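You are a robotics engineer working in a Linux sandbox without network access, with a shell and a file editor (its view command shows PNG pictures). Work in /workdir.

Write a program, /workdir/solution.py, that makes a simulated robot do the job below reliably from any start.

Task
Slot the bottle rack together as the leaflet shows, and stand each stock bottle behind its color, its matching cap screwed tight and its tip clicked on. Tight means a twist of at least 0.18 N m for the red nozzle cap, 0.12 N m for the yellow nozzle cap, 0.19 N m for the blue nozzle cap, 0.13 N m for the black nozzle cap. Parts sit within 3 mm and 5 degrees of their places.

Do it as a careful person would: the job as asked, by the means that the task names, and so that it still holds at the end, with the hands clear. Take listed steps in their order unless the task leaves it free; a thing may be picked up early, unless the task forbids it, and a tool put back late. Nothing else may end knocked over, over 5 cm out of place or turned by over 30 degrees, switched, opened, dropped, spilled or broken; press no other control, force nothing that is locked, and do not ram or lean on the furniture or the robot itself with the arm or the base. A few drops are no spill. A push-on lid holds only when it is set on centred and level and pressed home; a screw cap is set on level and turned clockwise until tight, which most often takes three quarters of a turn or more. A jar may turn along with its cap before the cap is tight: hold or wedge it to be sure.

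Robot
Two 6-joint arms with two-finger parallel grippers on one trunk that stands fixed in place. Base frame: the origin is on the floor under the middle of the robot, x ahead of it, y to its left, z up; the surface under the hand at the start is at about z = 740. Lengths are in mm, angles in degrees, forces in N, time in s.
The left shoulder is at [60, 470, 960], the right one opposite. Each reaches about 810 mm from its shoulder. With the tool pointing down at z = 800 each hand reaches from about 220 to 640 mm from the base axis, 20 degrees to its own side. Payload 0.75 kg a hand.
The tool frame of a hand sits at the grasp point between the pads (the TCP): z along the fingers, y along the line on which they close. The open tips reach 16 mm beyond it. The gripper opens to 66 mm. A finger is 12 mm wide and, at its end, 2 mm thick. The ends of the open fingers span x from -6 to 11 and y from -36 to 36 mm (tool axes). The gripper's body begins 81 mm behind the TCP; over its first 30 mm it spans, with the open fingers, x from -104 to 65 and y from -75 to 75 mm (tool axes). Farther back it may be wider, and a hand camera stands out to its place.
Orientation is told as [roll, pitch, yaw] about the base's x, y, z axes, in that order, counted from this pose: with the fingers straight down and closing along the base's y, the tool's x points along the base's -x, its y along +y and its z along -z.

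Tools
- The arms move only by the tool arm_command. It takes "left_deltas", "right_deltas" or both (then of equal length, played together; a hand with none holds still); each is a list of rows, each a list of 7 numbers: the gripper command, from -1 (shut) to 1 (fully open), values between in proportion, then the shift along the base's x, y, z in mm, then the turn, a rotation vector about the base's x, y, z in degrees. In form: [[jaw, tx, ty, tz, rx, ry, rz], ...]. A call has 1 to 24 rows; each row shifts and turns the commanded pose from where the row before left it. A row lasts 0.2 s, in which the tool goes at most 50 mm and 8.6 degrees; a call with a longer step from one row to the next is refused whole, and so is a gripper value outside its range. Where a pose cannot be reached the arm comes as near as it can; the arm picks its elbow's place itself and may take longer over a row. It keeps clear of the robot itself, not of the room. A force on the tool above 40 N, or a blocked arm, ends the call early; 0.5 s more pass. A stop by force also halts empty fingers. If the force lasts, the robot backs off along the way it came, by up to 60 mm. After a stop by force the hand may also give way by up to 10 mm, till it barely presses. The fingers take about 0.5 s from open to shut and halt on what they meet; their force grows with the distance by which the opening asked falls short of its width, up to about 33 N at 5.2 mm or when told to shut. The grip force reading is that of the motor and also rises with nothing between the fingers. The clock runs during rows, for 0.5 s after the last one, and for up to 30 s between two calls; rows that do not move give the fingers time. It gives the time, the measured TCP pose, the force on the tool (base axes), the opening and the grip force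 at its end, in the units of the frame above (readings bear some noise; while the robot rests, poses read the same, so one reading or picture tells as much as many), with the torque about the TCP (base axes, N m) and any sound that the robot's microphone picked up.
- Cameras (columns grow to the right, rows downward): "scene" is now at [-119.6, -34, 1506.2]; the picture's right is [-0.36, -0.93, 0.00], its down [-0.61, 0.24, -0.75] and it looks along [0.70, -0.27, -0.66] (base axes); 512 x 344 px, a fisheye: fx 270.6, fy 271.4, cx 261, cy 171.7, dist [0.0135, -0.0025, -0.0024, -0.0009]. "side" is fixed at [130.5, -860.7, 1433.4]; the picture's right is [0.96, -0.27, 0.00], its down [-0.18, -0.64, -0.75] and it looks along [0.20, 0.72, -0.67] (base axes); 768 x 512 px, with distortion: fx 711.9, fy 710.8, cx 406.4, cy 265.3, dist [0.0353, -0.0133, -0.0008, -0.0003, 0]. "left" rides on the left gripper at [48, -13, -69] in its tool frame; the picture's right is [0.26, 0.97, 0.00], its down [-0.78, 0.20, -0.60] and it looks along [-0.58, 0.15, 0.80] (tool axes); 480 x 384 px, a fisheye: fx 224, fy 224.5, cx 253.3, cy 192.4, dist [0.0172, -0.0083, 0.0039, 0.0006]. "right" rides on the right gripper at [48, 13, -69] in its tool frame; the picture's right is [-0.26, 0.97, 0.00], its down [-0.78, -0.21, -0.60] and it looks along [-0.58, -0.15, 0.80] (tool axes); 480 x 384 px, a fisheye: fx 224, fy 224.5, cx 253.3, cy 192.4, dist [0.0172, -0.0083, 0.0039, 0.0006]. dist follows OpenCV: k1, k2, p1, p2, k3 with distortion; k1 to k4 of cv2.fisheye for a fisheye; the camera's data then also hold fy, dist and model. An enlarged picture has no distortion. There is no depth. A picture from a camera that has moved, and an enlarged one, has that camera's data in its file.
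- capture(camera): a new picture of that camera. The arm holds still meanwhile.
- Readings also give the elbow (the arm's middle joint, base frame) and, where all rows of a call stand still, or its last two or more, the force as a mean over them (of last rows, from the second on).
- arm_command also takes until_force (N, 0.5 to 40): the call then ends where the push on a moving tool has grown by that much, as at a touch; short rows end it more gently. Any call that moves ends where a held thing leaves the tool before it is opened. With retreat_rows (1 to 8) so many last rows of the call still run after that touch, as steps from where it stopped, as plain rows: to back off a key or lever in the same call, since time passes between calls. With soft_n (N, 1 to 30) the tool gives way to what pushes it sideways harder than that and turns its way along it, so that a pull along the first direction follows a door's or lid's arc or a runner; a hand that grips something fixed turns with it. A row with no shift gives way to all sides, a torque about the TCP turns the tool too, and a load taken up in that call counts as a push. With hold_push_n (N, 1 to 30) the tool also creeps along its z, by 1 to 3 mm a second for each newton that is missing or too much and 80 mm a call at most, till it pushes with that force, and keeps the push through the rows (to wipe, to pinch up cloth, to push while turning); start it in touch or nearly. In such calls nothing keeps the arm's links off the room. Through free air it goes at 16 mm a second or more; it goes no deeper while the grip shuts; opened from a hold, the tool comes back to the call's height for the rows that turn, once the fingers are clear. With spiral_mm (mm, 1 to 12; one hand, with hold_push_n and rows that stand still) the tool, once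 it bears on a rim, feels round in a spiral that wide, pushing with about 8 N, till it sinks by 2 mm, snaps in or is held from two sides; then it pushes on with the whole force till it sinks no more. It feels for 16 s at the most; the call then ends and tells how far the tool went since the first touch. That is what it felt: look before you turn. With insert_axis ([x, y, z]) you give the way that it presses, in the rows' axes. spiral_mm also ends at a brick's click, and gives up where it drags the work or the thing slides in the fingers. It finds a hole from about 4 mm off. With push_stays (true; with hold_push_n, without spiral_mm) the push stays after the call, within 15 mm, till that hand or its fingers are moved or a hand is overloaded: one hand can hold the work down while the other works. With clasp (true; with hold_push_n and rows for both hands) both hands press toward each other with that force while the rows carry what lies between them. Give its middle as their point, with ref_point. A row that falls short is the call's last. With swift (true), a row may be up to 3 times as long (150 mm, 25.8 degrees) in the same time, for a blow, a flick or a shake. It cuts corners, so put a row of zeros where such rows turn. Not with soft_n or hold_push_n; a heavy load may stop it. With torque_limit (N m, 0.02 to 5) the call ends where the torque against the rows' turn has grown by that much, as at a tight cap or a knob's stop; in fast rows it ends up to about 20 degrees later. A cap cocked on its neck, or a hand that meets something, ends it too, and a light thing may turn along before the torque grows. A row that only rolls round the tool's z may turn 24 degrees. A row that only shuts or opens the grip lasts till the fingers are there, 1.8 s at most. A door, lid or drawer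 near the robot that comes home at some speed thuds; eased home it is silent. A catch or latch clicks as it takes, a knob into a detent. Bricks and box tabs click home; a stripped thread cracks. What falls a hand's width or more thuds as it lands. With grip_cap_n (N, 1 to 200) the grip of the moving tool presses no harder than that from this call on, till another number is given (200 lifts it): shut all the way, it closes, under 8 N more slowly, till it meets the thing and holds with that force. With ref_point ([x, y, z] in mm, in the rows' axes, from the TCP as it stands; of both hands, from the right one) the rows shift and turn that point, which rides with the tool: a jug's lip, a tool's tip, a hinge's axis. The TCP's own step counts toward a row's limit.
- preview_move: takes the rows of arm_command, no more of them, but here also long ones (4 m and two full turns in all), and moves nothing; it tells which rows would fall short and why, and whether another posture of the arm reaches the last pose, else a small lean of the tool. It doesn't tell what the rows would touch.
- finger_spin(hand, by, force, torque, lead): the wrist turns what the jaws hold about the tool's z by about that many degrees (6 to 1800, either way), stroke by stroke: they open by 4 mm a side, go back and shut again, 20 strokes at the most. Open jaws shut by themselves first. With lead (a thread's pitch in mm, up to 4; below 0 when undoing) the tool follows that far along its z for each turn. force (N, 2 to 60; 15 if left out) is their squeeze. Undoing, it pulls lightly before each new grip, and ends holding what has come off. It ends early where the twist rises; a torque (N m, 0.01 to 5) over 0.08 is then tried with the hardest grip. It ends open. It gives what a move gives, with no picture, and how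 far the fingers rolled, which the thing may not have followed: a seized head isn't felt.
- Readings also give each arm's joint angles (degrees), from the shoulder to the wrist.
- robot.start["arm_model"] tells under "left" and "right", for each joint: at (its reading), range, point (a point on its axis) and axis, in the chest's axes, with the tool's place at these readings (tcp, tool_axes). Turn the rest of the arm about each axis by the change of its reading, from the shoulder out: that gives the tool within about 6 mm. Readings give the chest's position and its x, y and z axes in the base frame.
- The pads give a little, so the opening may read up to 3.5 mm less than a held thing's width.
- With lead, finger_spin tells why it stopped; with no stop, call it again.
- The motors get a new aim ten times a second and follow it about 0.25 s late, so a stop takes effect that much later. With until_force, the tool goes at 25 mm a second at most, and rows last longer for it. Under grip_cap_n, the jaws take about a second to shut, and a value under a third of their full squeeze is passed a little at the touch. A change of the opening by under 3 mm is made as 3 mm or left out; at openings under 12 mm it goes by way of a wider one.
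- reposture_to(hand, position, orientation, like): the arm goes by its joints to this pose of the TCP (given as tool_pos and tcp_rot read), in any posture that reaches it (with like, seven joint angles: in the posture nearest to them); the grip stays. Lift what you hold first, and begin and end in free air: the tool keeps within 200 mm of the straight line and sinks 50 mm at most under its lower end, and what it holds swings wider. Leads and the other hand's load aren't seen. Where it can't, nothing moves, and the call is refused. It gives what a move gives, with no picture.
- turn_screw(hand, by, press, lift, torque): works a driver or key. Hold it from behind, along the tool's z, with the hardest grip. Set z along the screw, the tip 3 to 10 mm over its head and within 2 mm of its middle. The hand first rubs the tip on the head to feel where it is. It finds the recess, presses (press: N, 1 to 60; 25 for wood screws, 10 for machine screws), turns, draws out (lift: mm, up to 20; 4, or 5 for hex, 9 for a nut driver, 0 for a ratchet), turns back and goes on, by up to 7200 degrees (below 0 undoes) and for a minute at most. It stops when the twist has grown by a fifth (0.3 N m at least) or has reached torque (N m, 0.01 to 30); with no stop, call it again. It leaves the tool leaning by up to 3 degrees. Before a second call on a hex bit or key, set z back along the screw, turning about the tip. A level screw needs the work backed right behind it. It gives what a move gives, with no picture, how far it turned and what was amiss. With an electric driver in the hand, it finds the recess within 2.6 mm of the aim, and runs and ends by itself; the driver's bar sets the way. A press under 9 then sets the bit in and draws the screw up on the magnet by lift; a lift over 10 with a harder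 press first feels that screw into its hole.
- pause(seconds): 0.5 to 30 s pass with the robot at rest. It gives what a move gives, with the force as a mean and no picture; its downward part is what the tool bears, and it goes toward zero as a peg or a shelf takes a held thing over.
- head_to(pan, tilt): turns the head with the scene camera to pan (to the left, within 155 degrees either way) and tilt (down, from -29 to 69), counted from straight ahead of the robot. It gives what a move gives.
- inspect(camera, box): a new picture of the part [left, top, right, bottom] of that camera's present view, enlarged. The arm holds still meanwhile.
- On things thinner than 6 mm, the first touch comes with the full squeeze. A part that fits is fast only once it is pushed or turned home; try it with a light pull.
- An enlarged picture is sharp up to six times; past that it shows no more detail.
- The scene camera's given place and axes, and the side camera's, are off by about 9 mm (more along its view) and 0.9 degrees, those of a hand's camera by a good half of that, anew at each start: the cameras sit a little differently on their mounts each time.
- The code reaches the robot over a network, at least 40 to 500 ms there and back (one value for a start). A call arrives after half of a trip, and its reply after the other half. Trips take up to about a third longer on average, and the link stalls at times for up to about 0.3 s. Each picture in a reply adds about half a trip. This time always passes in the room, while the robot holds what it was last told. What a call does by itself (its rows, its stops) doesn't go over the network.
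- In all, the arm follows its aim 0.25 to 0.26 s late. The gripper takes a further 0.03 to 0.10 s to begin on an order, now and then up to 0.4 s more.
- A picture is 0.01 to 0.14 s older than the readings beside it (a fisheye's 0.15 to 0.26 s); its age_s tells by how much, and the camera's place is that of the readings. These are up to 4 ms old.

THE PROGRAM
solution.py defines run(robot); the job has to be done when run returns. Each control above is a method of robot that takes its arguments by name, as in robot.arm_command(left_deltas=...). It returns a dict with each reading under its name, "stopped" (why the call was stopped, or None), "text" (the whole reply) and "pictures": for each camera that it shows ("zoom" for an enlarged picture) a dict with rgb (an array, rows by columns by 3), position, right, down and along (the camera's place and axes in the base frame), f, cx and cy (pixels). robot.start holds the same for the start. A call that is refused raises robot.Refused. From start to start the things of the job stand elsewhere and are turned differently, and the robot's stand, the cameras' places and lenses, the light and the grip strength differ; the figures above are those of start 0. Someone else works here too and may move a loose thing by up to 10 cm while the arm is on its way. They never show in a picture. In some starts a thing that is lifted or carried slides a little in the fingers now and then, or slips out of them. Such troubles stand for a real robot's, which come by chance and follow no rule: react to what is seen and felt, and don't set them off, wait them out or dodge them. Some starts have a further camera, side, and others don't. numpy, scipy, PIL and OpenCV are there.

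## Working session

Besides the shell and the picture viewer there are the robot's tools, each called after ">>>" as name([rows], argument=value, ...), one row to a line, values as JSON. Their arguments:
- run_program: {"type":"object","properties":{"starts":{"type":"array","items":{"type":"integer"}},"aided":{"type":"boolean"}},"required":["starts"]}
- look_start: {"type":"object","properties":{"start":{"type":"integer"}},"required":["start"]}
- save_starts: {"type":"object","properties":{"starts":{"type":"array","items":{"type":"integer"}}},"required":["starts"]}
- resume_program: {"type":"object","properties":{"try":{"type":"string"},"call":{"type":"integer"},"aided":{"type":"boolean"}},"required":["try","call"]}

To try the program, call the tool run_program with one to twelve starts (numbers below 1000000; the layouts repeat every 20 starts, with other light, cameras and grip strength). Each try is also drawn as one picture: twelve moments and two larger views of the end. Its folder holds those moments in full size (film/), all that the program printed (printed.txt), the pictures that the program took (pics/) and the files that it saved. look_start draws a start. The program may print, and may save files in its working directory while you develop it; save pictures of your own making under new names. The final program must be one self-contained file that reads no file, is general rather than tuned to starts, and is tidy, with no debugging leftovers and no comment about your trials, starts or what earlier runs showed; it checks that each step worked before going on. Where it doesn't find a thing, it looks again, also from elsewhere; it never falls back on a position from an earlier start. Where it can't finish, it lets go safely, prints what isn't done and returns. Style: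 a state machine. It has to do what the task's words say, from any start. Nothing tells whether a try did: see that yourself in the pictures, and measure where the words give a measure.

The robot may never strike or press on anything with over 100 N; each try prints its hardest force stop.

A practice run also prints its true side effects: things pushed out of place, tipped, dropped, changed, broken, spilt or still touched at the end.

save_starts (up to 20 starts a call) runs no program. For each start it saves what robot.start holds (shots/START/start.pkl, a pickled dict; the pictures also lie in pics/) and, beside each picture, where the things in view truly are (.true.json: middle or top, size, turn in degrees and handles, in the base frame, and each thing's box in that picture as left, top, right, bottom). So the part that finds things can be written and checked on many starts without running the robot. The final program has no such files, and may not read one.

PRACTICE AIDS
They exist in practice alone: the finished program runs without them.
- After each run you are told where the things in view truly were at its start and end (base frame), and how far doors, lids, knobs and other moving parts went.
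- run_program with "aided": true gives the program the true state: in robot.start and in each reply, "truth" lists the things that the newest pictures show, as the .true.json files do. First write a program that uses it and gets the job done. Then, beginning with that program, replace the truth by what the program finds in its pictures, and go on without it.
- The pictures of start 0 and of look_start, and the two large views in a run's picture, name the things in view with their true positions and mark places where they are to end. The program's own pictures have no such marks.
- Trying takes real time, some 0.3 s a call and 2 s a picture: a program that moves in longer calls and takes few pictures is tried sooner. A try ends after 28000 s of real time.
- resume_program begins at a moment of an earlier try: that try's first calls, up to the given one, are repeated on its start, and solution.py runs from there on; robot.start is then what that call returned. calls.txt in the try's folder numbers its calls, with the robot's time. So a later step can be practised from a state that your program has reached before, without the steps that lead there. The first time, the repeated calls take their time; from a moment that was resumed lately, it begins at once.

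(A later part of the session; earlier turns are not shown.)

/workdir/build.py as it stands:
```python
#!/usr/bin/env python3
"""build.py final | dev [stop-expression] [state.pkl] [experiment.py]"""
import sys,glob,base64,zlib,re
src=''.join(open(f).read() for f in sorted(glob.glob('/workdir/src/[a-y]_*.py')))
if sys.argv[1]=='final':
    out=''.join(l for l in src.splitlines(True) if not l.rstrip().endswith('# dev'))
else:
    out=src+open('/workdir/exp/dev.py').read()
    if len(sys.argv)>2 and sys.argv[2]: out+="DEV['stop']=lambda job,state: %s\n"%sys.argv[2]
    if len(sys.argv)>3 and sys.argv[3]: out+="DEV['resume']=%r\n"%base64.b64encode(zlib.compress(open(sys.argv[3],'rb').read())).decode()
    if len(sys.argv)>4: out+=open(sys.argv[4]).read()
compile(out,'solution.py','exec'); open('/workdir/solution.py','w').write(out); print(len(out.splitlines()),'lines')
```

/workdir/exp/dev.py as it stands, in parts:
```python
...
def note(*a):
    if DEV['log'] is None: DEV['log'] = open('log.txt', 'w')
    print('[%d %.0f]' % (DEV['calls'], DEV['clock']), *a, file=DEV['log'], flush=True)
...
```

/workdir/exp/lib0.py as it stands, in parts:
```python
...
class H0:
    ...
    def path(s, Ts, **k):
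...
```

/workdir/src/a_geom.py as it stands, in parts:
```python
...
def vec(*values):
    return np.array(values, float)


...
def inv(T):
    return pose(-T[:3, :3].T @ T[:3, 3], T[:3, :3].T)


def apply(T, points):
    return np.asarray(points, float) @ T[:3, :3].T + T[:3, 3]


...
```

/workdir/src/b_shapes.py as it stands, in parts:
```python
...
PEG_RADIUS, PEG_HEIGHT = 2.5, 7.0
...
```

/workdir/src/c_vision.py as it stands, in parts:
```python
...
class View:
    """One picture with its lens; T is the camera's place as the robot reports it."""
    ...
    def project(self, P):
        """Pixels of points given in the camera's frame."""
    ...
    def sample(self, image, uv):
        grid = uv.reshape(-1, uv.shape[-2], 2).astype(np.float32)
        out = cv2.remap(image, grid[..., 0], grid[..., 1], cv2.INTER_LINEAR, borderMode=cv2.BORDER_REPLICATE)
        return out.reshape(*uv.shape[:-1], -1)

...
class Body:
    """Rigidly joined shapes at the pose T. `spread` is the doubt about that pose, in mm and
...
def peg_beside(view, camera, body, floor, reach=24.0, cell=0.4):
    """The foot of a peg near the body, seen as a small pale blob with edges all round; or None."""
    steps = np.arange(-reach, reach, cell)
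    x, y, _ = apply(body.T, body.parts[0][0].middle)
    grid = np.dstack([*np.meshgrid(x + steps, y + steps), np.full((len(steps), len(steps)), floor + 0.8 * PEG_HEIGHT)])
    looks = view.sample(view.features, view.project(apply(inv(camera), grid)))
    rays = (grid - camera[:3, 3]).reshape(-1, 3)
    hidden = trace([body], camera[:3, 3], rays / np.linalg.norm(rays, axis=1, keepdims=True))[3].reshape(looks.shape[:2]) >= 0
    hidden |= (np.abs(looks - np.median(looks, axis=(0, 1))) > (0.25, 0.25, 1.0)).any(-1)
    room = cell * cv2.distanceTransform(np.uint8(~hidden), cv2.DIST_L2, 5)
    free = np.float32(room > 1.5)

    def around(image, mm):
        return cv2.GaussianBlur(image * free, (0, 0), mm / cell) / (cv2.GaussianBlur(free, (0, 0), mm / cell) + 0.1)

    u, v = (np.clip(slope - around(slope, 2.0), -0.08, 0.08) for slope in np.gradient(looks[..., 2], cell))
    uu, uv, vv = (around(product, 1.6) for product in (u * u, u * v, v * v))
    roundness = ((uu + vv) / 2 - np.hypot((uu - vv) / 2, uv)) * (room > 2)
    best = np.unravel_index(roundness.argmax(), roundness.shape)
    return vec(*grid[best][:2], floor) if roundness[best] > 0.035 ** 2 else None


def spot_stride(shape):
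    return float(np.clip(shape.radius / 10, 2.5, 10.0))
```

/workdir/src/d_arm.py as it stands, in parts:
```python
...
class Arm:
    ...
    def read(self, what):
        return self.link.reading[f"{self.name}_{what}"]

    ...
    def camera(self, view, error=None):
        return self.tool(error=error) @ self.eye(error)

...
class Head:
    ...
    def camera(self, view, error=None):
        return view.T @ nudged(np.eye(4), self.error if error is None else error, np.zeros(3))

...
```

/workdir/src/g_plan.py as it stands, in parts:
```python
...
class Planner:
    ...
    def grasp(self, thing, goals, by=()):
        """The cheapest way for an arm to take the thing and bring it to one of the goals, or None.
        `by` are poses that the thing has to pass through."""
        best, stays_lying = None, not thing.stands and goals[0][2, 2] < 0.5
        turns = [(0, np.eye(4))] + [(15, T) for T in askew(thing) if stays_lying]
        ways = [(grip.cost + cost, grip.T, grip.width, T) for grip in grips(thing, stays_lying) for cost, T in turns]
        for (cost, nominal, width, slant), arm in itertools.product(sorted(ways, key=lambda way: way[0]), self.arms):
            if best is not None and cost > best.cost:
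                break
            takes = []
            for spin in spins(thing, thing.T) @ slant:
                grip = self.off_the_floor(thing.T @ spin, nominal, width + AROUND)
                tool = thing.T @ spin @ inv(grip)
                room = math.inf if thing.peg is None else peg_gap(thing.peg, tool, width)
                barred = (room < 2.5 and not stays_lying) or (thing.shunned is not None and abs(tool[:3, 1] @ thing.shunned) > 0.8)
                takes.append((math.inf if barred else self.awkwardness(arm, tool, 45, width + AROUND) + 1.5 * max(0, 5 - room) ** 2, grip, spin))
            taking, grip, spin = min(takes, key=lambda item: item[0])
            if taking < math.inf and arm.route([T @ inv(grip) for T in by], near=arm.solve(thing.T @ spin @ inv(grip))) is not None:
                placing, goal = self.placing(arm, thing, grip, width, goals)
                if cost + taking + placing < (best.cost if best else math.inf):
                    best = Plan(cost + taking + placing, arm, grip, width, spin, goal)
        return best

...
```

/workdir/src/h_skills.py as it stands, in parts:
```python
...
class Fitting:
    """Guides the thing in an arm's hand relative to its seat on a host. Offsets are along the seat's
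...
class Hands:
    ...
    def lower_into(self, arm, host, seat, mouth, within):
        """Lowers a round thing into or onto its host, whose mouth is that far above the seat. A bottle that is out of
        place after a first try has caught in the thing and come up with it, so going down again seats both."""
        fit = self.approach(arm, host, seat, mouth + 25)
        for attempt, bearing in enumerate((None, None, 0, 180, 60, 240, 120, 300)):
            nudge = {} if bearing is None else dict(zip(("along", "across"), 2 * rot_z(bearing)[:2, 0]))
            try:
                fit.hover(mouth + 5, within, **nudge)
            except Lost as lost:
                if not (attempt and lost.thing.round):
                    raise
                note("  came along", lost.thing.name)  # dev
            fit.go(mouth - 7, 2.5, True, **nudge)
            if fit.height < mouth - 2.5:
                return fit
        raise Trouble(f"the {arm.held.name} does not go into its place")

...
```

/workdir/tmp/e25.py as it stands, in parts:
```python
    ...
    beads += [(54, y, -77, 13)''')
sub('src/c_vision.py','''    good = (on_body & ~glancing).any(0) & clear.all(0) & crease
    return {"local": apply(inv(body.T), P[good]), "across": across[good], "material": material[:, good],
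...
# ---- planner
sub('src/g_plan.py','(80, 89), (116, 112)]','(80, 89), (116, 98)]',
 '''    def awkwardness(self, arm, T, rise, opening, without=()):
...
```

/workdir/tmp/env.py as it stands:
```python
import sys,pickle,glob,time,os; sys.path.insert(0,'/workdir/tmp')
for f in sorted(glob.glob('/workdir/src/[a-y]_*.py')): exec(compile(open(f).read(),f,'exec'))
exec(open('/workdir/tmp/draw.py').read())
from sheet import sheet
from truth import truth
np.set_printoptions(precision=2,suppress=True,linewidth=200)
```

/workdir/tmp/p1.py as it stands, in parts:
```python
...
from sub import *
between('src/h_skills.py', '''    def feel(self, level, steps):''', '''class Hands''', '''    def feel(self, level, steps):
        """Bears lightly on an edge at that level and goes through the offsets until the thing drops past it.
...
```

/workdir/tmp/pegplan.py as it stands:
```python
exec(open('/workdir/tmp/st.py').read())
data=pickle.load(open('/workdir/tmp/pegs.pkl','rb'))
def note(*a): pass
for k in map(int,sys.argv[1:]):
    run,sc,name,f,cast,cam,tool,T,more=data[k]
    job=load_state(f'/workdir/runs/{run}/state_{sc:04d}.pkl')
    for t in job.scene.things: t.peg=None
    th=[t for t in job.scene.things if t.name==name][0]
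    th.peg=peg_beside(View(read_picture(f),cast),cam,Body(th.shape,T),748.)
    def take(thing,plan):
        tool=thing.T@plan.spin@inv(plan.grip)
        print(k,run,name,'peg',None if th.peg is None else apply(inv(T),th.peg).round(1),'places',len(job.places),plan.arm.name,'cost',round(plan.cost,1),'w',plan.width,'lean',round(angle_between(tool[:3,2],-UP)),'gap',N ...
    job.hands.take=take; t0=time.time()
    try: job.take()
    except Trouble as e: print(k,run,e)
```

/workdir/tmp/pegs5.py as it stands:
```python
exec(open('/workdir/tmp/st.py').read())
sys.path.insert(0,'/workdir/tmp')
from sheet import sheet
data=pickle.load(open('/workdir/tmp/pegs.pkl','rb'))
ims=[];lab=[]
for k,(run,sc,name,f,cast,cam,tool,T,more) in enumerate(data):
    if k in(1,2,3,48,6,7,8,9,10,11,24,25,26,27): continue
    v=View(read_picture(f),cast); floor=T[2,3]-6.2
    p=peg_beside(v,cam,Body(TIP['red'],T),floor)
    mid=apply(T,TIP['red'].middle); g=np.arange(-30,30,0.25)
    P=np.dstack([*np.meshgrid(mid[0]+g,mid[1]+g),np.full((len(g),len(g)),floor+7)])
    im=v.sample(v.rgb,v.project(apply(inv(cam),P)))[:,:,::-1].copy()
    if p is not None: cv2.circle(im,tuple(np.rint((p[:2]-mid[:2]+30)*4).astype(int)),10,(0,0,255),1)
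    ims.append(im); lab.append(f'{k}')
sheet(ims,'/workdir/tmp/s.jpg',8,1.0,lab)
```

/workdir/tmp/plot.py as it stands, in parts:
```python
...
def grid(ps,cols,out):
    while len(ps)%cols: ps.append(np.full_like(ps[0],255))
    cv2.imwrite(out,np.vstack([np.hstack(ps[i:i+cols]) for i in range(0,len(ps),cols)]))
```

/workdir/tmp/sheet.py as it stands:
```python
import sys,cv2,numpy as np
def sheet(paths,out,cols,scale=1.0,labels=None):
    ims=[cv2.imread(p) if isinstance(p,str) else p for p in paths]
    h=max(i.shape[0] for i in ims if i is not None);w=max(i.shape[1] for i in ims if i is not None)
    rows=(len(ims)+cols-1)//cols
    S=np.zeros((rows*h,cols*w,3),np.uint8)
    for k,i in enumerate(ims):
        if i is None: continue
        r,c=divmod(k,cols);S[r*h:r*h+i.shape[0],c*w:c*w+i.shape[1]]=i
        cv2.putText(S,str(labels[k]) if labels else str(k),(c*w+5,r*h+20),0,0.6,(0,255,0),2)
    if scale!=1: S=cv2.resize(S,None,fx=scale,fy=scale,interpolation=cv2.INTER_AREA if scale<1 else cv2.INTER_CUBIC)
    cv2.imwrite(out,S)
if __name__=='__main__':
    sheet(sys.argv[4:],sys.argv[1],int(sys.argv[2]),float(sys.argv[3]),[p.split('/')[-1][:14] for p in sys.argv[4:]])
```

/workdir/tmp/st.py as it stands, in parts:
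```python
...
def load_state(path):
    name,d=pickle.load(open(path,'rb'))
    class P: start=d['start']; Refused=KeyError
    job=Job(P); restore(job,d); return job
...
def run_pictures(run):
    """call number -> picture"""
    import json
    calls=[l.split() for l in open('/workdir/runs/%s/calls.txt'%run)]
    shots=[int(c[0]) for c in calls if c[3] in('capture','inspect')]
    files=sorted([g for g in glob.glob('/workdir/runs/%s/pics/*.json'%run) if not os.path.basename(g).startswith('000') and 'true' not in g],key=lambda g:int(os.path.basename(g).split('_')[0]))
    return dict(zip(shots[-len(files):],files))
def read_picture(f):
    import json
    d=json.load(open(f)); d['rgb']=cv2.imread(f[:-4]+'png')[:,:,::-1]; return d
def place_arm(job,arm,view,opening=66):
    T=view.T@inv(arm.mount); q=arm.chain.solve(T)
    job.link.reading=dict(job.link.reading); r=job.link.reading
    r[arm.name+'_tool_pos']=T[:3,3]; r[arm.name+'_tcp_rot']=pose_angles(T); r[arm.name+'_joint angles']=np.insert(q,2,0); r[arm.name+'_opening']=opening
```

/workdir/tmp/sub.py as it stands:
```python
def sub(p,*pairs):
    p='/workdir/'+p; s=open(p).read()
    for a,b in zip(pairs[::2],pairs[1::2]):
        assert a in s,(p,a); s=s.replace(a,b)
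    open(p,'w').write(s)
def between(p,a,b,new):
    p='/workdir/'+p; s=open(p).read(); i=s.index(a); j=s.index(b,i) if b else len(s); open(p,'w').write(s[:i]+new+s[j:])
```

```bash
cd /workdir && cat > tmp/pegs6.py <<'EOF'
exec(open('/workdir/tmp/st.py').read())
ims=[];lab=[]
for spec in sys.argv[1:]:
    run,sc=spec.split(':'); sc=int(sc)
    job=load_state(f'/workdir/runs/{run}/state_{sc:04d}.pkl'); pics=run_pictures(run); th=job.part
    for c in (sc-1,sc):
        arm=job.hands.right; v=View(read_picture(pics[c]),arm.cast); place_arm(job,arm,v); cam=arm.camera(v); T=th.T
        p=peg_beside(v,cam,Body(th.shape,T),748.)
        mid=th.middle; g=np.arange(-24,24,0.15)
        P=np.dstack([*np.meshgrid(mid[0]+g,mid[1]+g),np.full((len(g),len(g)),755.)])
        im=v.sample(v.rgb,v.project(apply(inv(cam),P)))[:,:,::-1].copy()
        if p is not None: cv2.circle(im,tuple(np.rint((p[:2]-mid[:2]+24)/0.15).astype(int)),17,(0,0,255),1)
        ims.append(im); lab.append(f'{run[:3]} {c}')
sheet(ims,'/workdir/tmp/s.jpg',6,1.0,lab)
EOF
export OMP_NUM_THREADS=1 OPENBLAS_NUM_THREADS=1; python3 tmp/pegs6.py 044_start239:946 044_start239:1049 042_start236:987
```

```text
(no output)
```

View /workdir/tmp/s.jpg

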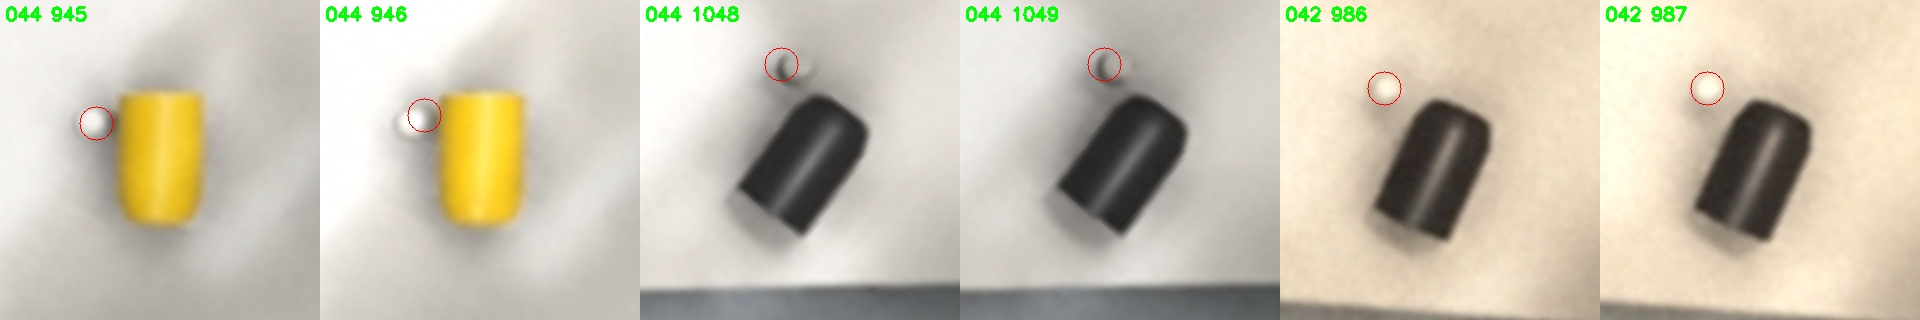

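```bash
cd /workdir && python3 - <<'EOF'
import sys; sys.path.insert(0,'tmp')
from sub import sub,between
between('src/c_vision.py','''    free = np.float32(room > 1.5)
''','''def spot_stride(shape):''','''    down, right = np.gradient(looks[..., 2], cell)
    edges = (right + 1j * down) ** 2 / (right ** 2 + down ** 2 + 0.04 ** 2) * (room > 1.2)
    offsets = cell * (np.arange(-12, 13) + 1j * np.arange(-12, 13)[:, None])
    ring = np.exp(-((np.abs(offsets) - PEG_RADIUS) / 0.7) ** 2 - 2j * np.angle(offsets))
    roundness = (cv2.filter2D(edges.real, -1, ring.real) - cv2.filter2D(edges.imag, -1, ring.imag)) / np.abs(ring).sum() * (room > 1.5)
    best = np.unravel_index(roundness.argmax(), roundness.shape)
    global PEGV; PEGV = roundness[best]; r2 = roundness.copy(); cv2.circle(r2, (int(best[1]), int(best[0])), 12, 0, -1); PEGV = (PEGV, r2.max())  # dev
    return vec(*grid[best][:2], floor) if roundness[best] > 0.15 else None


''')
sub('src/c_vision.py','floor + 0.8 * PEG_HEIGHT','floor + PEG_HEIGHT','seen as a small pale blob with edges all round','told by the pale ring of its top')
sub('tmp/pegs5.py',"lab.append(f'{k}')","lab.append(f'{k} {PEGV[0]:.2f} {PEGV[1]:.2f}')")
EOF
export OMP_NUM_THREADS=1 OPENBLAS_NUM_THREADS=1; python3 tmp/pegs6.py 044_start239:946 044_start239:1049 042_start236:987; cp tmp/s.jpg tmp/s1.jpg; python3 tmp/pegs5.py; python3 - <<'EOF'
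import cv2,numpy as np
cv2.imwrite('/workdir/tmp/s.jpg',np.vstack([cv2.imread('/workdir/tmp/s.jpg'),cv2.imread('/workdir/tmp/s1.jpg')]))
EOF
```

```text
(no output)
```

View /workdir/tmp/s.jpg

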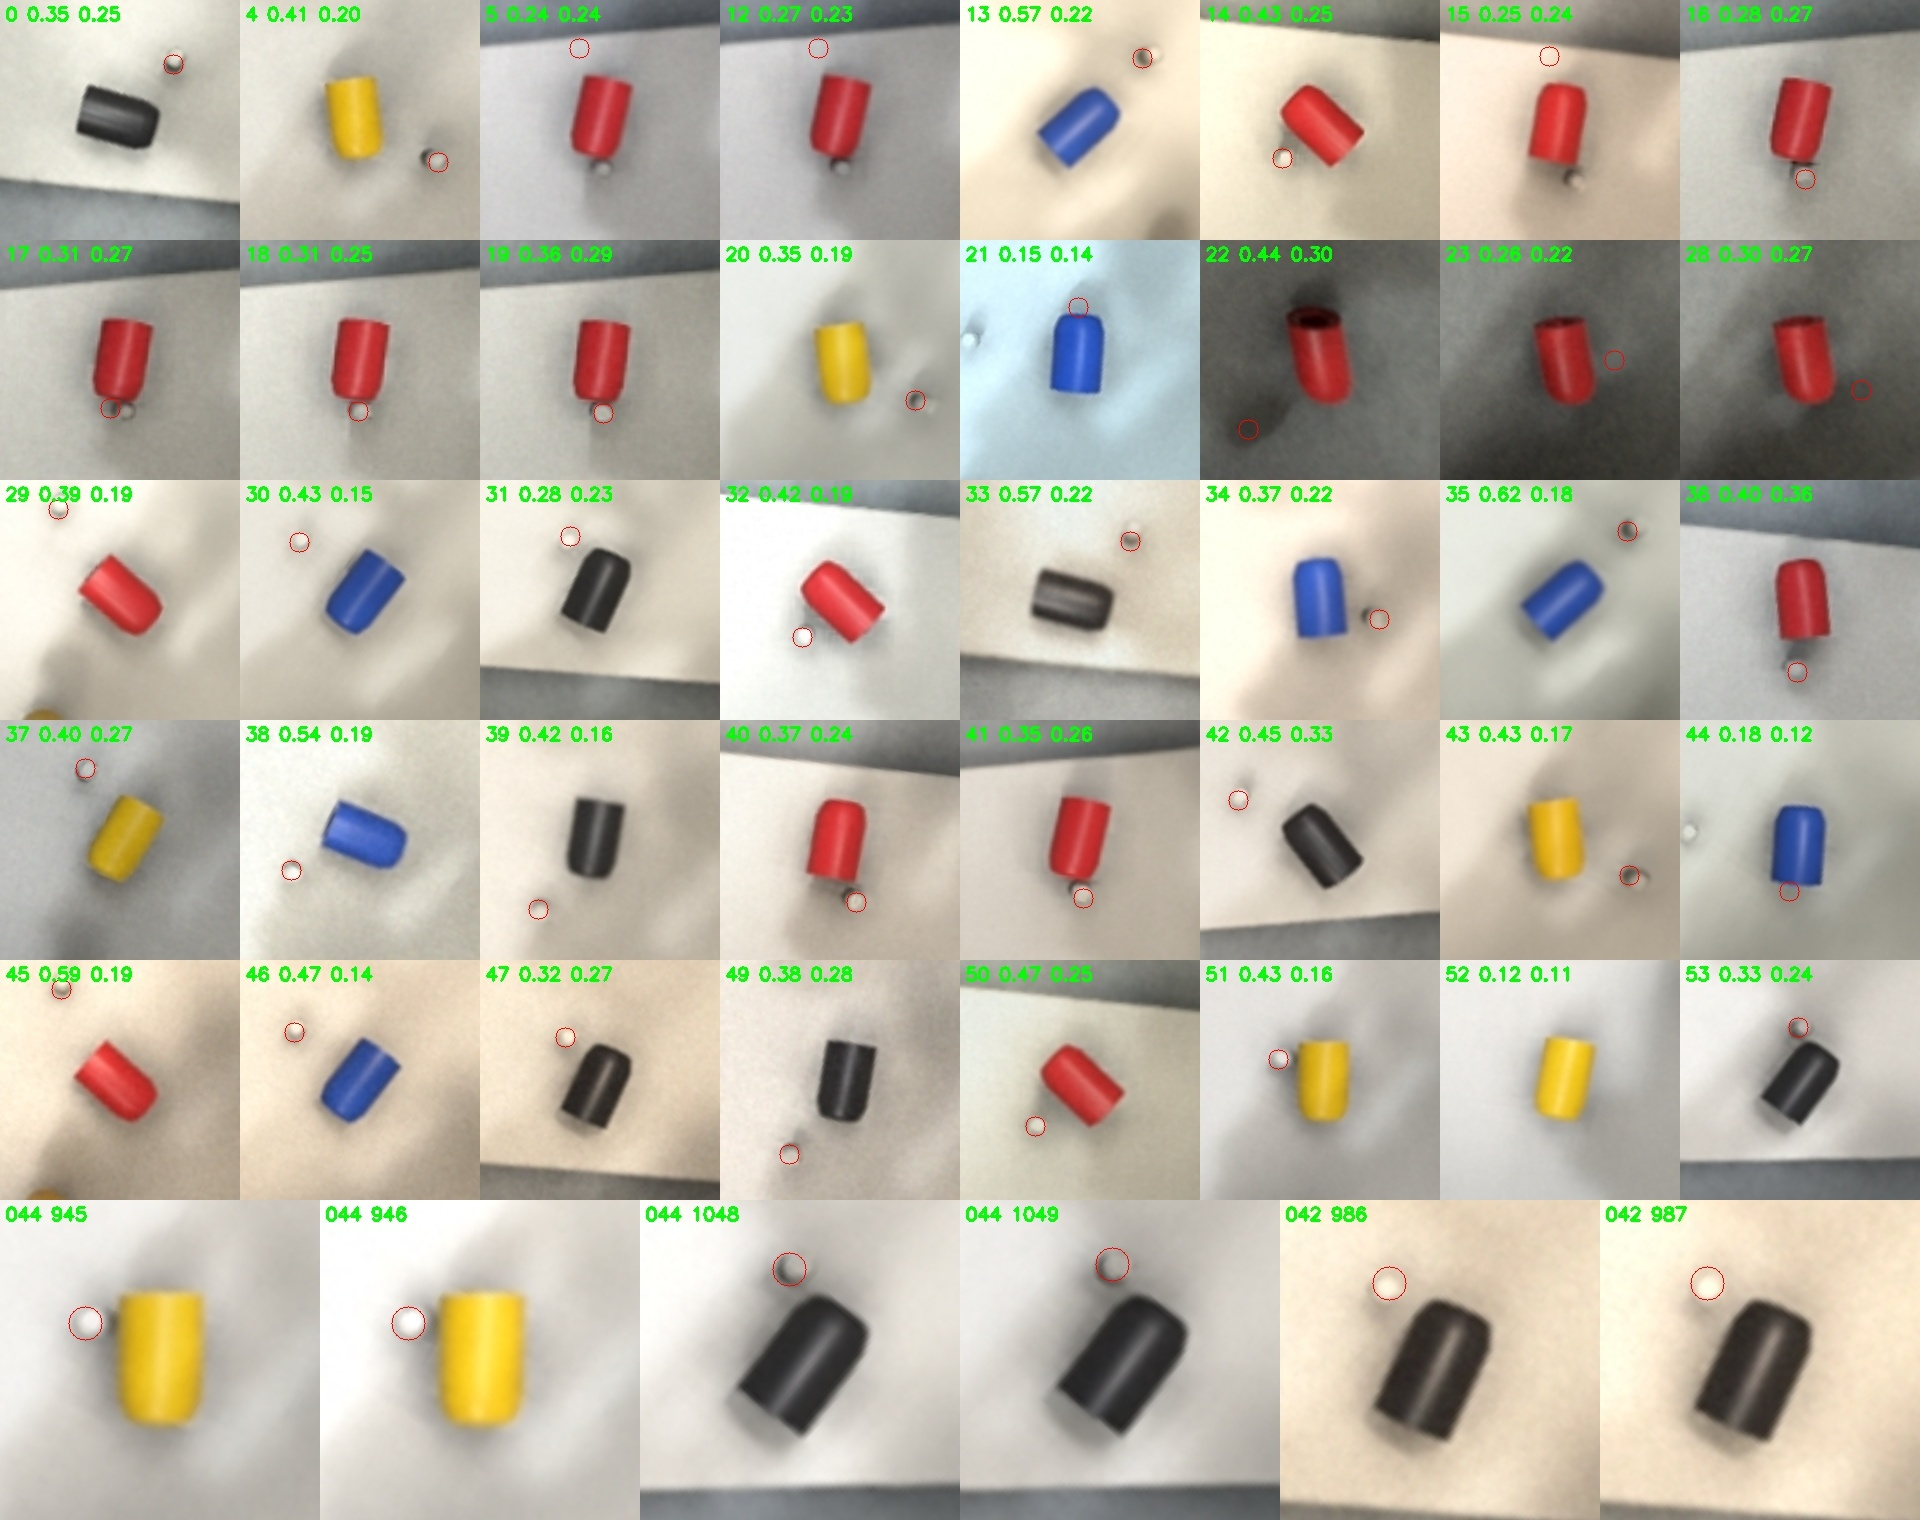

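```bash
cd /workdir && python3 - <<'EOF'
import sys; sys.path.insert(0,'tmp')
from sub import sub,between
between('src/c_vision.py','''    down, right = np.gradient(looks[..., 2], cell)
''','''def spot_stride(shape):''','''    free = np.float32(room > 1.5)

    def around(image, mm):
        return cv2.GaussianBlur(image * free, (0, 0), mm / cell) / (cv2.GaussianBlur(free, (0, 0), mm / cell) + 0.1)

    u, v = (np.clip(slope - around(slope, 2.0), -0.08, 0.08) for slope in np.gradient(looks[..., 2], cell))
    uu, uv, vv = (around(product, 1.6) for product in (u * u, u * v, v * v))
    roundness = ((uu + vv) / 2 - np.hypot((uu - vv) / 2, uv)) * (room > 2)
    peak = grid[np.unravel_index(roundness.argmax(), roundness.shape)]
    blob = (roundness > 0.4 * roundness.max()) & (np.linalg.norm(grid - peak, axis=2) < 2.5 * PEG_RADIUS)
    return vec(*grid[blob].mean(0)[:2], floor) if roundness.max() > 0.035 ** 2 else None


''')
sub('src/c_vision.py','floor + PEG_HEIGHT','floor + 0.8 * PEG_HEIGHT','told by the pale ring of its top','seen as a small pale blob with edges all round')
sub('tmp/pegs5.py',"lab.append(f'{k} {PEGV[0]:.2f} {PEGV[1]:.2f}')","lab.append(f'{k}')")
sub('src/g_plan.py','room < 2.5 and not stays_lying','room < 3 and not stays_lying','1.5 * max(0, 5 - room) ** 2','max(0, 6 - room) ** 2')
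EOF
export OMP_NUM_THREADS=1 OPENBLAS_NUM_THREADS=1; python3 tmp/pegs6.py 044_start239:946 044_start239:1049 042_start236:987; cp tmp/s.jpg tmp/s1.jpg; python3 tmp/pegs5.py; python3 - <<'EOF'
import cv2,numpy as np
cv2.imwrite('/workdir/tmp/s.jpg',np.vstack([cv2.imread('/workdir/tmp/s.jpg'),cv2.imread('/workdir/tmp/s1.jpg')]))
EOF
python3 tmp/pegplan.py 33 34 37 38 40 41 47 50 51 53
```

```text
33 034_start200 black tip peg [  6.1 -19.1  17.5] places 8 right cost 26.9 w 12.5 lean 20 gap 3.2 pad [-5.1 -0.   6.7] 5.7 s
34 034_start204 blue tip peg [ 6.3 12.2  3.9] places 3 right cost 12.8 w 18.7 lean 0 gap 4.8 pad [-3.7  0.   9.4] 6.1 s
37 034_start210 yellow tip peg [ 6.3 16.1 -1. ] places 0 right cost 21.6 w 12.5 lean 40 gap 3.5 pad [-5.  -0.  13.3] 0.2 s
38 034_start213 blue tip peg [  6.2 -13.4  22.2] places 6 right cost 18.0 w 12.5 lean 0 gap 7.2 pad [-3.8  0.   6. ] 6.3 s
40 041_start222 red tip peg [ 6.4  5.2 -4.7] places 0 right cost 13.5 w 12.5 lean 45 gap 7.2 pad [-4.8  0.  13.4] 0.2 s
41 041_start223 red tip peg [ 6.4 -3.2 22.8] places 10 right cost 29.0 w 12.5 lean 25 gap 7.7 pad [-8.5 -0.5  6.7] 7.7 s
47 041_start236 black tip peg [  6.3 -11.4  15.6] places 6 right cost 13.6 w 18.7 lean 0 gap 6.4 pad [-3.7  2.5  9.3] 4.7 s
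50 041_start238 red tip peg [  6.4 -15.2   9.6] places 7 right cost 15.2 w 18.7 lean 0 gap 11.1 pad [-3.6  0.   9.4] 4.0 s
51 041_start239 yellow tip peg [ 6.  10.1  4.1] places 8 right cost 15.4 w 18.7 lean 0 gap 5.8 pad [-4.  -2.5  9.3] 4.8 s
53 041_start239 black tip peg [ 6.2 -7.9 20. ] places 7 right cost 16.3 w 12.5 lean 0 gap 5.1 pad [-3.8  0.   6. ] 5.7 s
```

View /workdir/tmp/s.jpg

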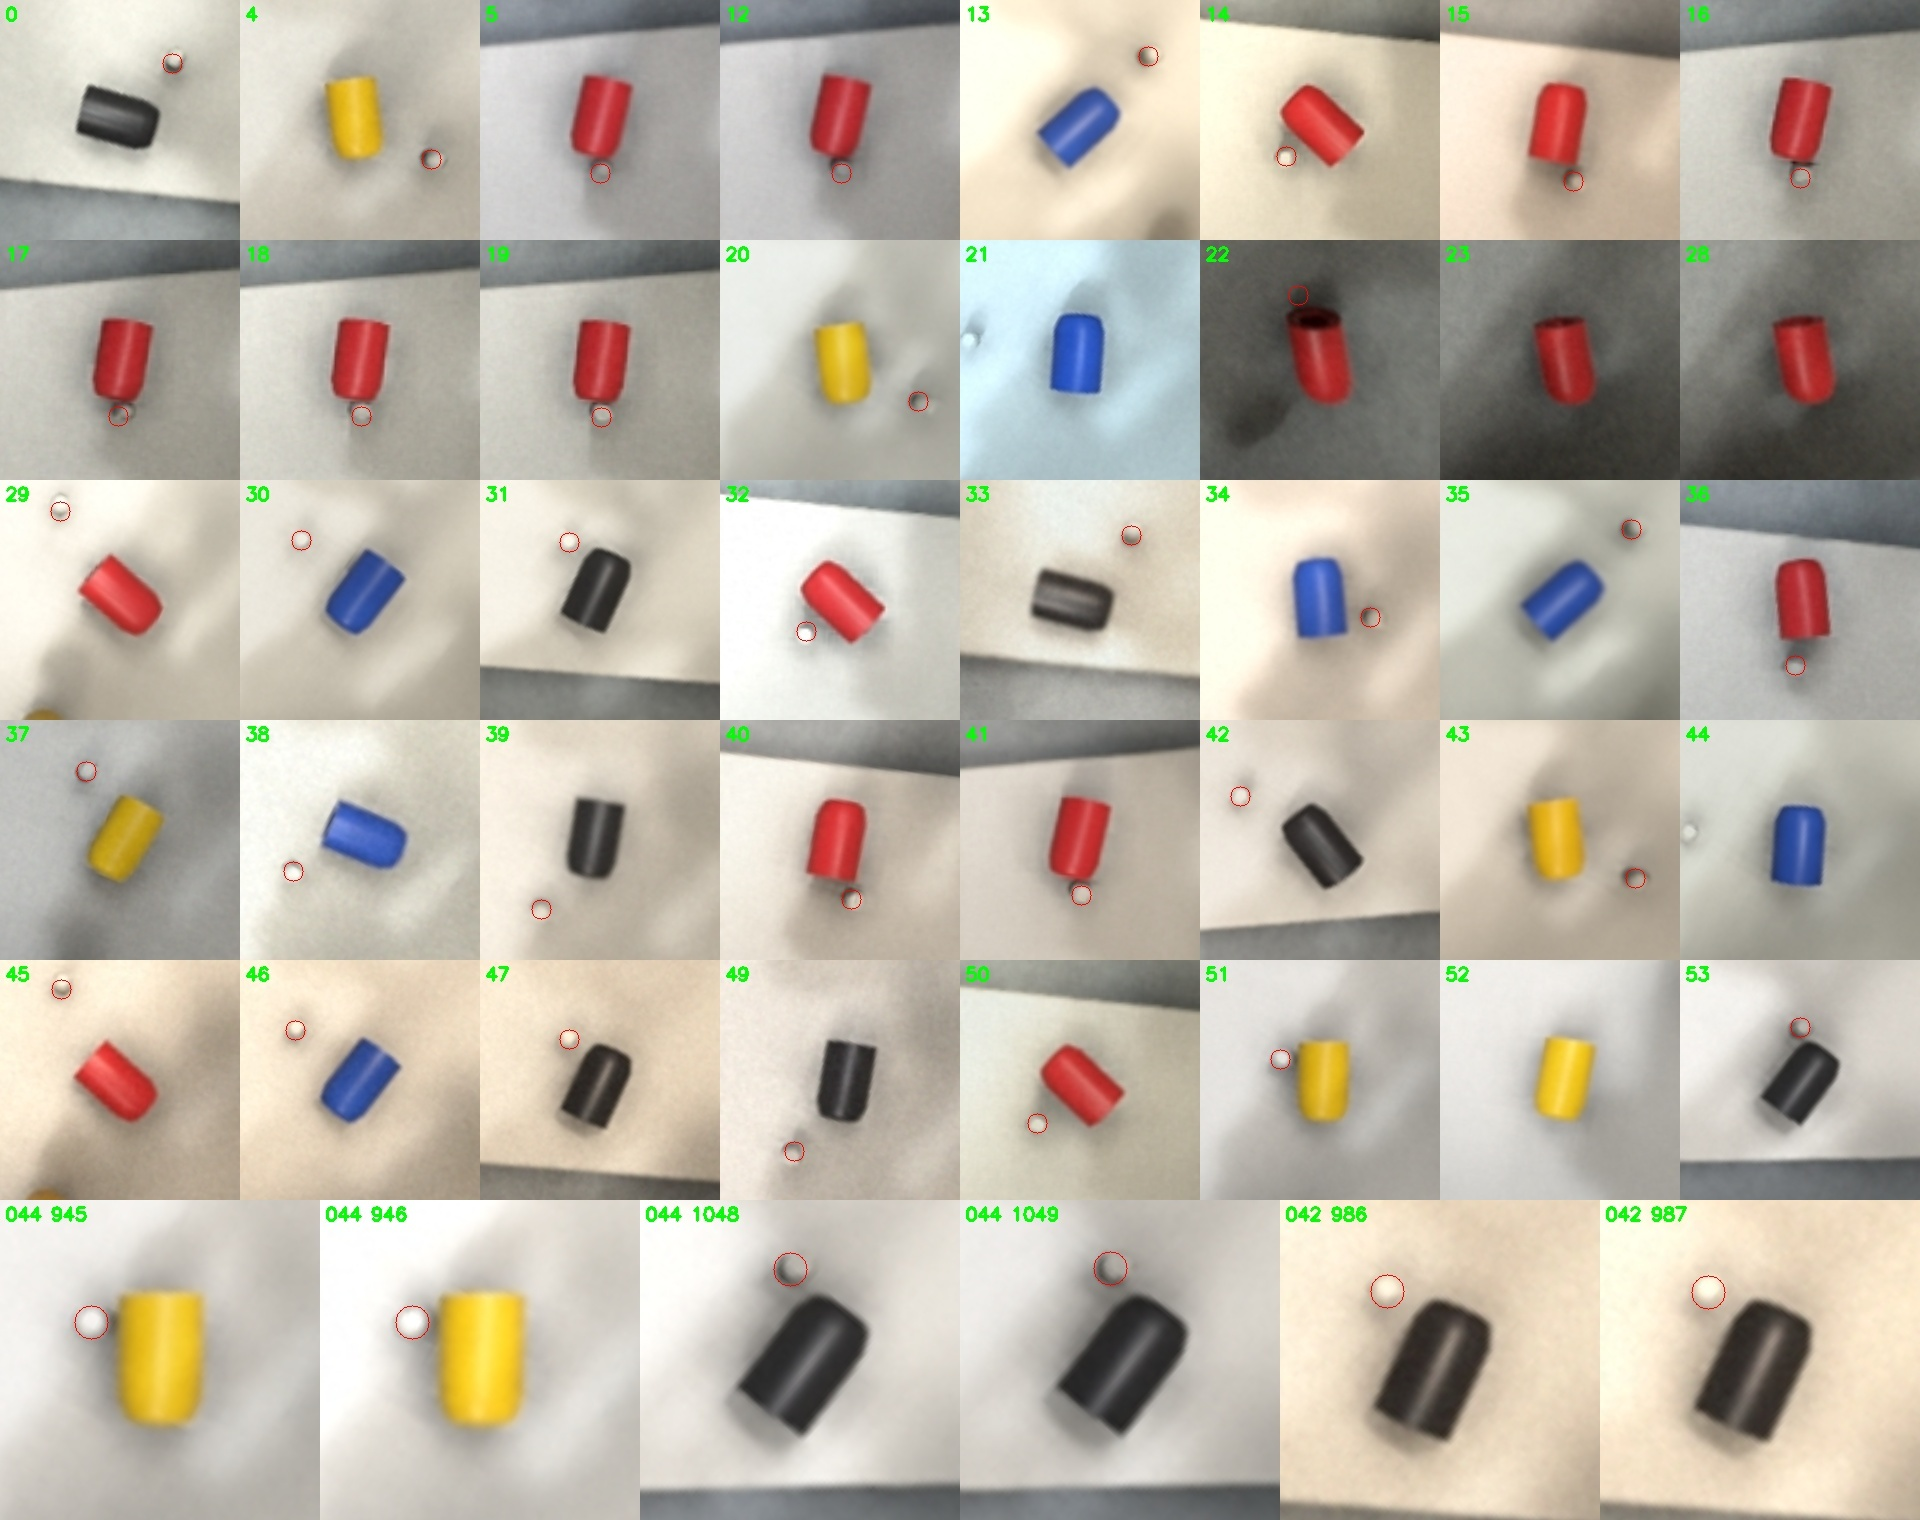

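```bash
cd /workdir && sed -n 1,200p exp/dev.py | grep -n "def develop" -A32; cat > exp/e1.py <<'EOF'
def experiment(job,state):
    real=Fitting.go; count=[0]
    def go(self,height,*a,**k):
        real(self,height,*a,**k)
        if height==0 and self.height<4.5 and count[0]==0:
            count[0]+=1; note('FAKE MISS'); real(self,6)
    Fitting.go=go
    job.run(state)
EOF
./build.py dev "state.name=='CHOOSE' and job.scene.caps['red'].host is not None" runs/041_start220/state_0389.pkl exp/e1.py
```

```text
86:def develop(robot):
87-    state = State.SURVEY
88-    if DEV['resume']:
89-        class Proxy:
90-            def __getattr__(s, k): return getattr(robot, k)
91-        here = np.r_[robot.start['left_tool_pos'], robot.start['right_tool_pos']]
92-        name, d = pickle.loads(zlib.decompress(base64.b64decode(DEV['resume'])))
93-        p = Proxy(); p.start = DEV['start'] = d['start']; job = Job(p); job.link.reading = robot.start; restore(job, d); state = State[name]
94-    else:
95-        DEV['start'] = slim(robot.start); job = Job(robot)
96-    try: experiment(job, state) if 'experiment' in globals() else job.run(state)
97-    except Enough: pass
98-    except Exception: note(traceback.format_exc()); print(traceback.format_exc()[-600:])
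99-    note('END')
100-Thing.peg=None
2841 lines
```

>>> resume_program(try="041_start220", call=389, aided=true)

```text
start 220: the program ran to its end; ended at 718 s after 17 calls; force stops 0; side effects: none; picture: runs/045_start220/film.png
truly, at the start (base frame, mm): bottle rack base middle [397.0, -34.0, 771.0], turned -54.0 degrees; labeled front rail middle [409.0, 375.0, 773.0], turned 1.0 degrees; slotted divider middle [336.0, 303.0, 774.0], turned -89.0 degrees; slotted divider middle [337.0, 248.0, 774.0], turned -89.0 degrees; slotted divider middle [338.0, 193.0, 774.0], turned -89.0 degrees; slotted divider middle [486.0, 282.0, 774.0], turned -89.0 degrees; slotted divider middle [488.0, 227.0, 774.0], turned -89.0 degrees; red stock bottle middle [500.0, -289.0, 801.0], turned -85.0 degrees; yellow stock bottle middle [415.0, -297.0, 801.0], turned -85.0 degrees; blue stock bottle middle [509.0, -388.0, 801.0], turned -85.0 degrees; black stock bottle middle [422.0, -387.0, 801.0], turned 175.0 degrees; red nozzle cap middle [322.0, -325.0, 765.0], turned -85.0 degrees; red nozzle tip middle [254.0, -452.0, 757.0], turned -85.0 degrees; yellow nozzle cap middle [333.0, -445.0, 765.0], turned -85.0 degrees; yellow nozzle tip middle [248.0, -392.0, 757.0], turned -85.0 degrees; blue nozzle cap middle [317.0, -265.0, 765.0], turned -85.0 degrees
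truly, at the end (base frame, mm): bottle rack base middle [361.0, 88.0, 771.0], turned 179.0 degrees; labeled front rail middle [362.0, 117.0, 777.0], turned 179.0 degrees; slotted divider middle [304.0, 89.0, 775.0], turned 179.0 degrees; slotted divider middle [361.0, 88.0, 775.0], turned 179.0 degrees; slotted divider middle [418.0, 88.0, 775.0], turned 179.0 degrees; slotted divider middle [247.0, 89.0, 775.0], turned 179.0 degrees; slotted divider middle [476.0, 87.0, 775.0], turned 179.0 degrees; red stock bottle middle [449.0, 88.0, 805.0], turned 80.0 degrees; yellow stock bottle middle [390.0, 88.0, 805.0], turned 109.0 degrees; blue stock bottle middle [333.0, 91.0, 805.0], turned -54.0 degrees; black stock bottle middle [277.0, 92.0, 805.0], turned -108.0 degrees; red nozzle cap middle [449.0, 88.0, 869.0], turned 76.0 degrees; red nozzle tip middle [254.0, -452.0, 757.0], turned -85.0 degrees; yellow nozzle cap middle [333.0, -445.0, 765.0], turned -85.0 degrees; yellow nozzle tip middle [248.0, -392.0, 757.0], turned -85.0 degrees; blue nozzle cap middle [317.0, -265.0, 765.0], turned -85.0 degrees
```

```bash
cd /workdir && cut -c1-210 runs/045_start220/log.txt | head -40
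```

```text
[389 0] STATE FIT set the red cap on 
[392 698]   look base 0.82/120 [ 0.6 -0.   0.3 -0.1 -0.2 -0.2] | red bottle 0.83/120 [ 0.7 -0.2  0.6 -0.4 -0.3 -0.2] | HELD 0.84/129 [-0.5 -0.  -0.2  0.2 -1.3 -0.2] [159, 163]
[392 698]   BIAS cap [ 0.5 -0.2 -0.1] [ 0.4 -0.3 -0.5]
[393 701]   go 14.0 [-1.2 -2.3 10.7 -0.3  0.6 -0.1] [-8.9, -13.3, 0.2]
[394 701]   look base 0.79/155 [-0.  -0.3  0.4 -0.1  0.   0.1] | red bottle 0.67/80 [-0.7 -0.8  0.4 -1.   0.2  0.1] | HELD 0.72/135 [-0.3 -0.  -0.4  0.3 -1.2 -0.2] [125, 129, 122]
[394 701]   BIAS cap [-0.1  0.4  0.7] [-0.4  0.2  0.2]
[397 706]   hover [-0.3  0.1 10.7 -0.2  0.2  0.1]
[398 708]   go 0.0 [ 0.8  1.1  2.   0.1 -0.1  0.2] [1.1, 2.2, 4.2]
[398 708] FAKE MISS
[399 709]   go 6 [-0.   0.2  3.  -0.   0.3  0.1] [1.7, 3.3, -5.0]
[400 711]   go -2.5 [ 1.4 -0.3  1.9 -0.1 -0.5  0.1] [3.1, 3.9, 5.8]
[404 715]   look base 0.85/133 [-0.4 -0.1  0.4 -0.   0.   0.2] | red bottle 0.75/62 [ 0.1 -0.8  0.7 -0.6  0.3  0.2] | red cap 0.88/137 [ 0.7  0.3  1.   0.3 -0.4  0.2] [148]
[405 718] STATE CHECK set the red cap on 
[406 718]   look base 0.84/88 [ 0.2  0.2  0.7  0.  -0.1  0. ] | red bottle 0.72/29 [ 0.7  0.5  1.2 -0.3 -0.   0. ] | red cap 0.90/117 [ 0.6  1.1  0.7 -1.3  1.   0. ] [106]
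[406 718] check red cap [-0.  -0.2 -0.2] 0.3
[406 718] STATE CHOOSE  
[406 718] END
```

```bash
cd /workdir && sed -i 's/real(self,6)/real(self,10)/' exp/e1.py && ./build.py dev "state.name=='CHOOSE' and job.scene.caps['red'].host is not None" runs/041_start220/state_0389.pkl exp/e1.py
```

```text
2841 lines
```

>>> resume_program(try="041_start220", call=389, aided=true)

```text
start 220: the program ran to its end; ended at 730 s after 27 calls; force stops 0; side effects: none; picture: runs/046_start220/film.png
truly, at the start (base frame, mm): bottle rack base middle [397.0, -34.0, 771.0], turned -54.0 degrees; labeled front rail middle [409.0, 375.0, 773.0], turned 1.0 degrees; slotted divider middle [336.0, 303.0, 774.0], turned -89.0 degrees; slotted divider middle [337.0, 248.0, 774.0], turned -89.0 degrees; slotted divider middle [338.0, 193.0, 774.0], turned -89.0 degrees; slotted divider middle [486.0, 282.0, 774.0], turned -89.0 degrees; slotted divider middle [488.0, 227.0, 774.0], turned -89.0 degrees; red stock bottle middle [500.0, -289.0, 801.0], turned -85.0 degrees; yellow stock bottle middle [415.0, -297.0, 801.0], turned -85.0 degrees; blue stock bottle middle [509.0, -388.0, 801.0], turned -85.0 degrees; black stock bottle middle [422.0, -387.0, 801.0], turned 175.0 degrees; red nozzle cap middle [322.0, -325.0, 765.0], turned -85.0 degrees; red nozzle tip middle [254.0, -452.0, 757.0], turned -85.0 degrees; yellow nozzle cap middle [333.0, -445.0, 765.0], turned -85.0 degrees; yellow nozzle tip middle [248.0, -392.0, 757.0], turned -85.0 degrees; blue nozzle cap middle [317.0, -265.0, 765.0], turned -85.0 degrees
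truly, at the end (base frame, mm): bottle rack base middle [361.0, 88.0, 771.0], turned 179.0 degrees; labeled front rail middle [362.0, 117.0, 777.0], turned 179.0 degrees; slotted divider middle [304.0, 89.0, 775.0], turned 179.0 degrees; slotted divider middle [361.0, 88.0, 775.0], turned 179.0 degrees; slotted divider middle [418.0, 88.0, 775.0], turned 179.0 degrees; slotted divider middle [247.0, 89.0, 775.0], turned 179.0 degrees; slotted divider middle [476.0, 87.0, 775.0], turned 179.0 degrees; red stock bottle middle [449.0, 88.0, 805.0], turned 81.0 degrees; yellow stock bottle middle [390.0, 88.0, 805.0], turned 109.0 degrees; blue stock bottle middle [333.0, 91.0, 805.0], turned -54.0 degrees; black stock bottle middle [277.0, 92.0, 805.0], turned -108.0 degrees; red nozzle cap middle [449.0, 88.0, 869.0], turned 77.0 degrees; red nozzle tip middle [254.0, -452.0, 757.0], turned -85.0 degrees; yellow nozzle cap middle [333.0, -445.0, 765.0], turned -85.0 degrees; yellow nozzle tip middle [248.0, -392.0, 757.0], turned -85.0 degrees; blue nozzle cap middle [317.0, -265.0, 765.0], turned -85.0 degrees
```

```bash
cd /workdir && cut -c1-210 runs/046_start220/log.txt | tail -n +7 | head -40
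```

```text
[398 707]   hover [-0.3 -0.2 11.4 -0.1  0.3 -0. ]
[399 709]   go 0.0 [ 0.5 -0.4  2.7 -0.  -0.4 -0.2] [0.4, 2.1, 2.2]
[399 709] FAKE MISS
[400 710]   go 10 [-0.6  0.4 11.1  0.1  0.1  0.1] [3.6, 5.6, -4.1]
[401 711]   go 14.0 [-1.  -0.3 14.  -0.1  0.2  0.1] [-0.7, -0.4, -4.7]
[402 711]   look base 0.85/143 [-1.1 -0.4  0.3  0.1  0.   0.3] | red bottle 0.35/86 [-1.9 -2.8 -0.1  0.2 -0.7  0.3] | HELD 0.81/132 [-0.5 -0.  -0.2  0.2 -1.3 -0.2] [103, 114, 112]
[402 711]   BIAS cap [ 0.8  2.8 11.8] [ 0.6  2.7 11.3]
[408 719]   hover [-0.7 -0.8 10.7 -0.2  0.1  0. ]
[409 721]   go 0.0 [ 0.7 -0.3  1.9 -0.3 -0.2  0.4] [0.7, 2.0, 4.1]
[410 723]   go -2.5 [ 0.7 -0.3  1.8 -0.4 -0.2  0.4] [-1.2, -3.2, 4.3]
[414 727]   look base 0.82/137 [ 0.7  0.3  0.8  0.  -0.  -0.2] | red bottle 0.73/60 [ 0.2 -2.   0.6 -0.6 -0.2 -0.2] | red cap 0.85/136 [ 0.2 -0.9  1.1  0.5 -0.4 -0.2] [138]
[415 729] STATE CHECK set the red cap on 
[416 729]   look base 0.83/88 [ 0.2 -0.2  0.8  0.  -0.2  0. ] | red bottle 0.74/28 [ 0.3 -0.1  1.4 -0.2 -0.2  0. ] | red cap 0.87/118 [-0.4  0.5  0.6 -1.6  0.5  0. ] [103]
[416 729] check red cap [-0.1 -0.3 -0.3] 0.6
[416 729] STATE CHOOSE  
[416 729] END
```

```bash
cd /workdir && python3 - <<'EOF'
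import sys; sys.path.insert(0,'tmp')
from sub import sub,between
sub('src/h_skills.py','''                if not (attempt and lost.thing.round):
                    raise
                note("  came along", lost.thing.name)  # dev
''','''                if attempt and lost.thing.round:
                    note("  came along", lost.thing.name)  # dev
                    return fit
                raise
''')
EOF
./build.py dev
```

```text
2832 lines
```

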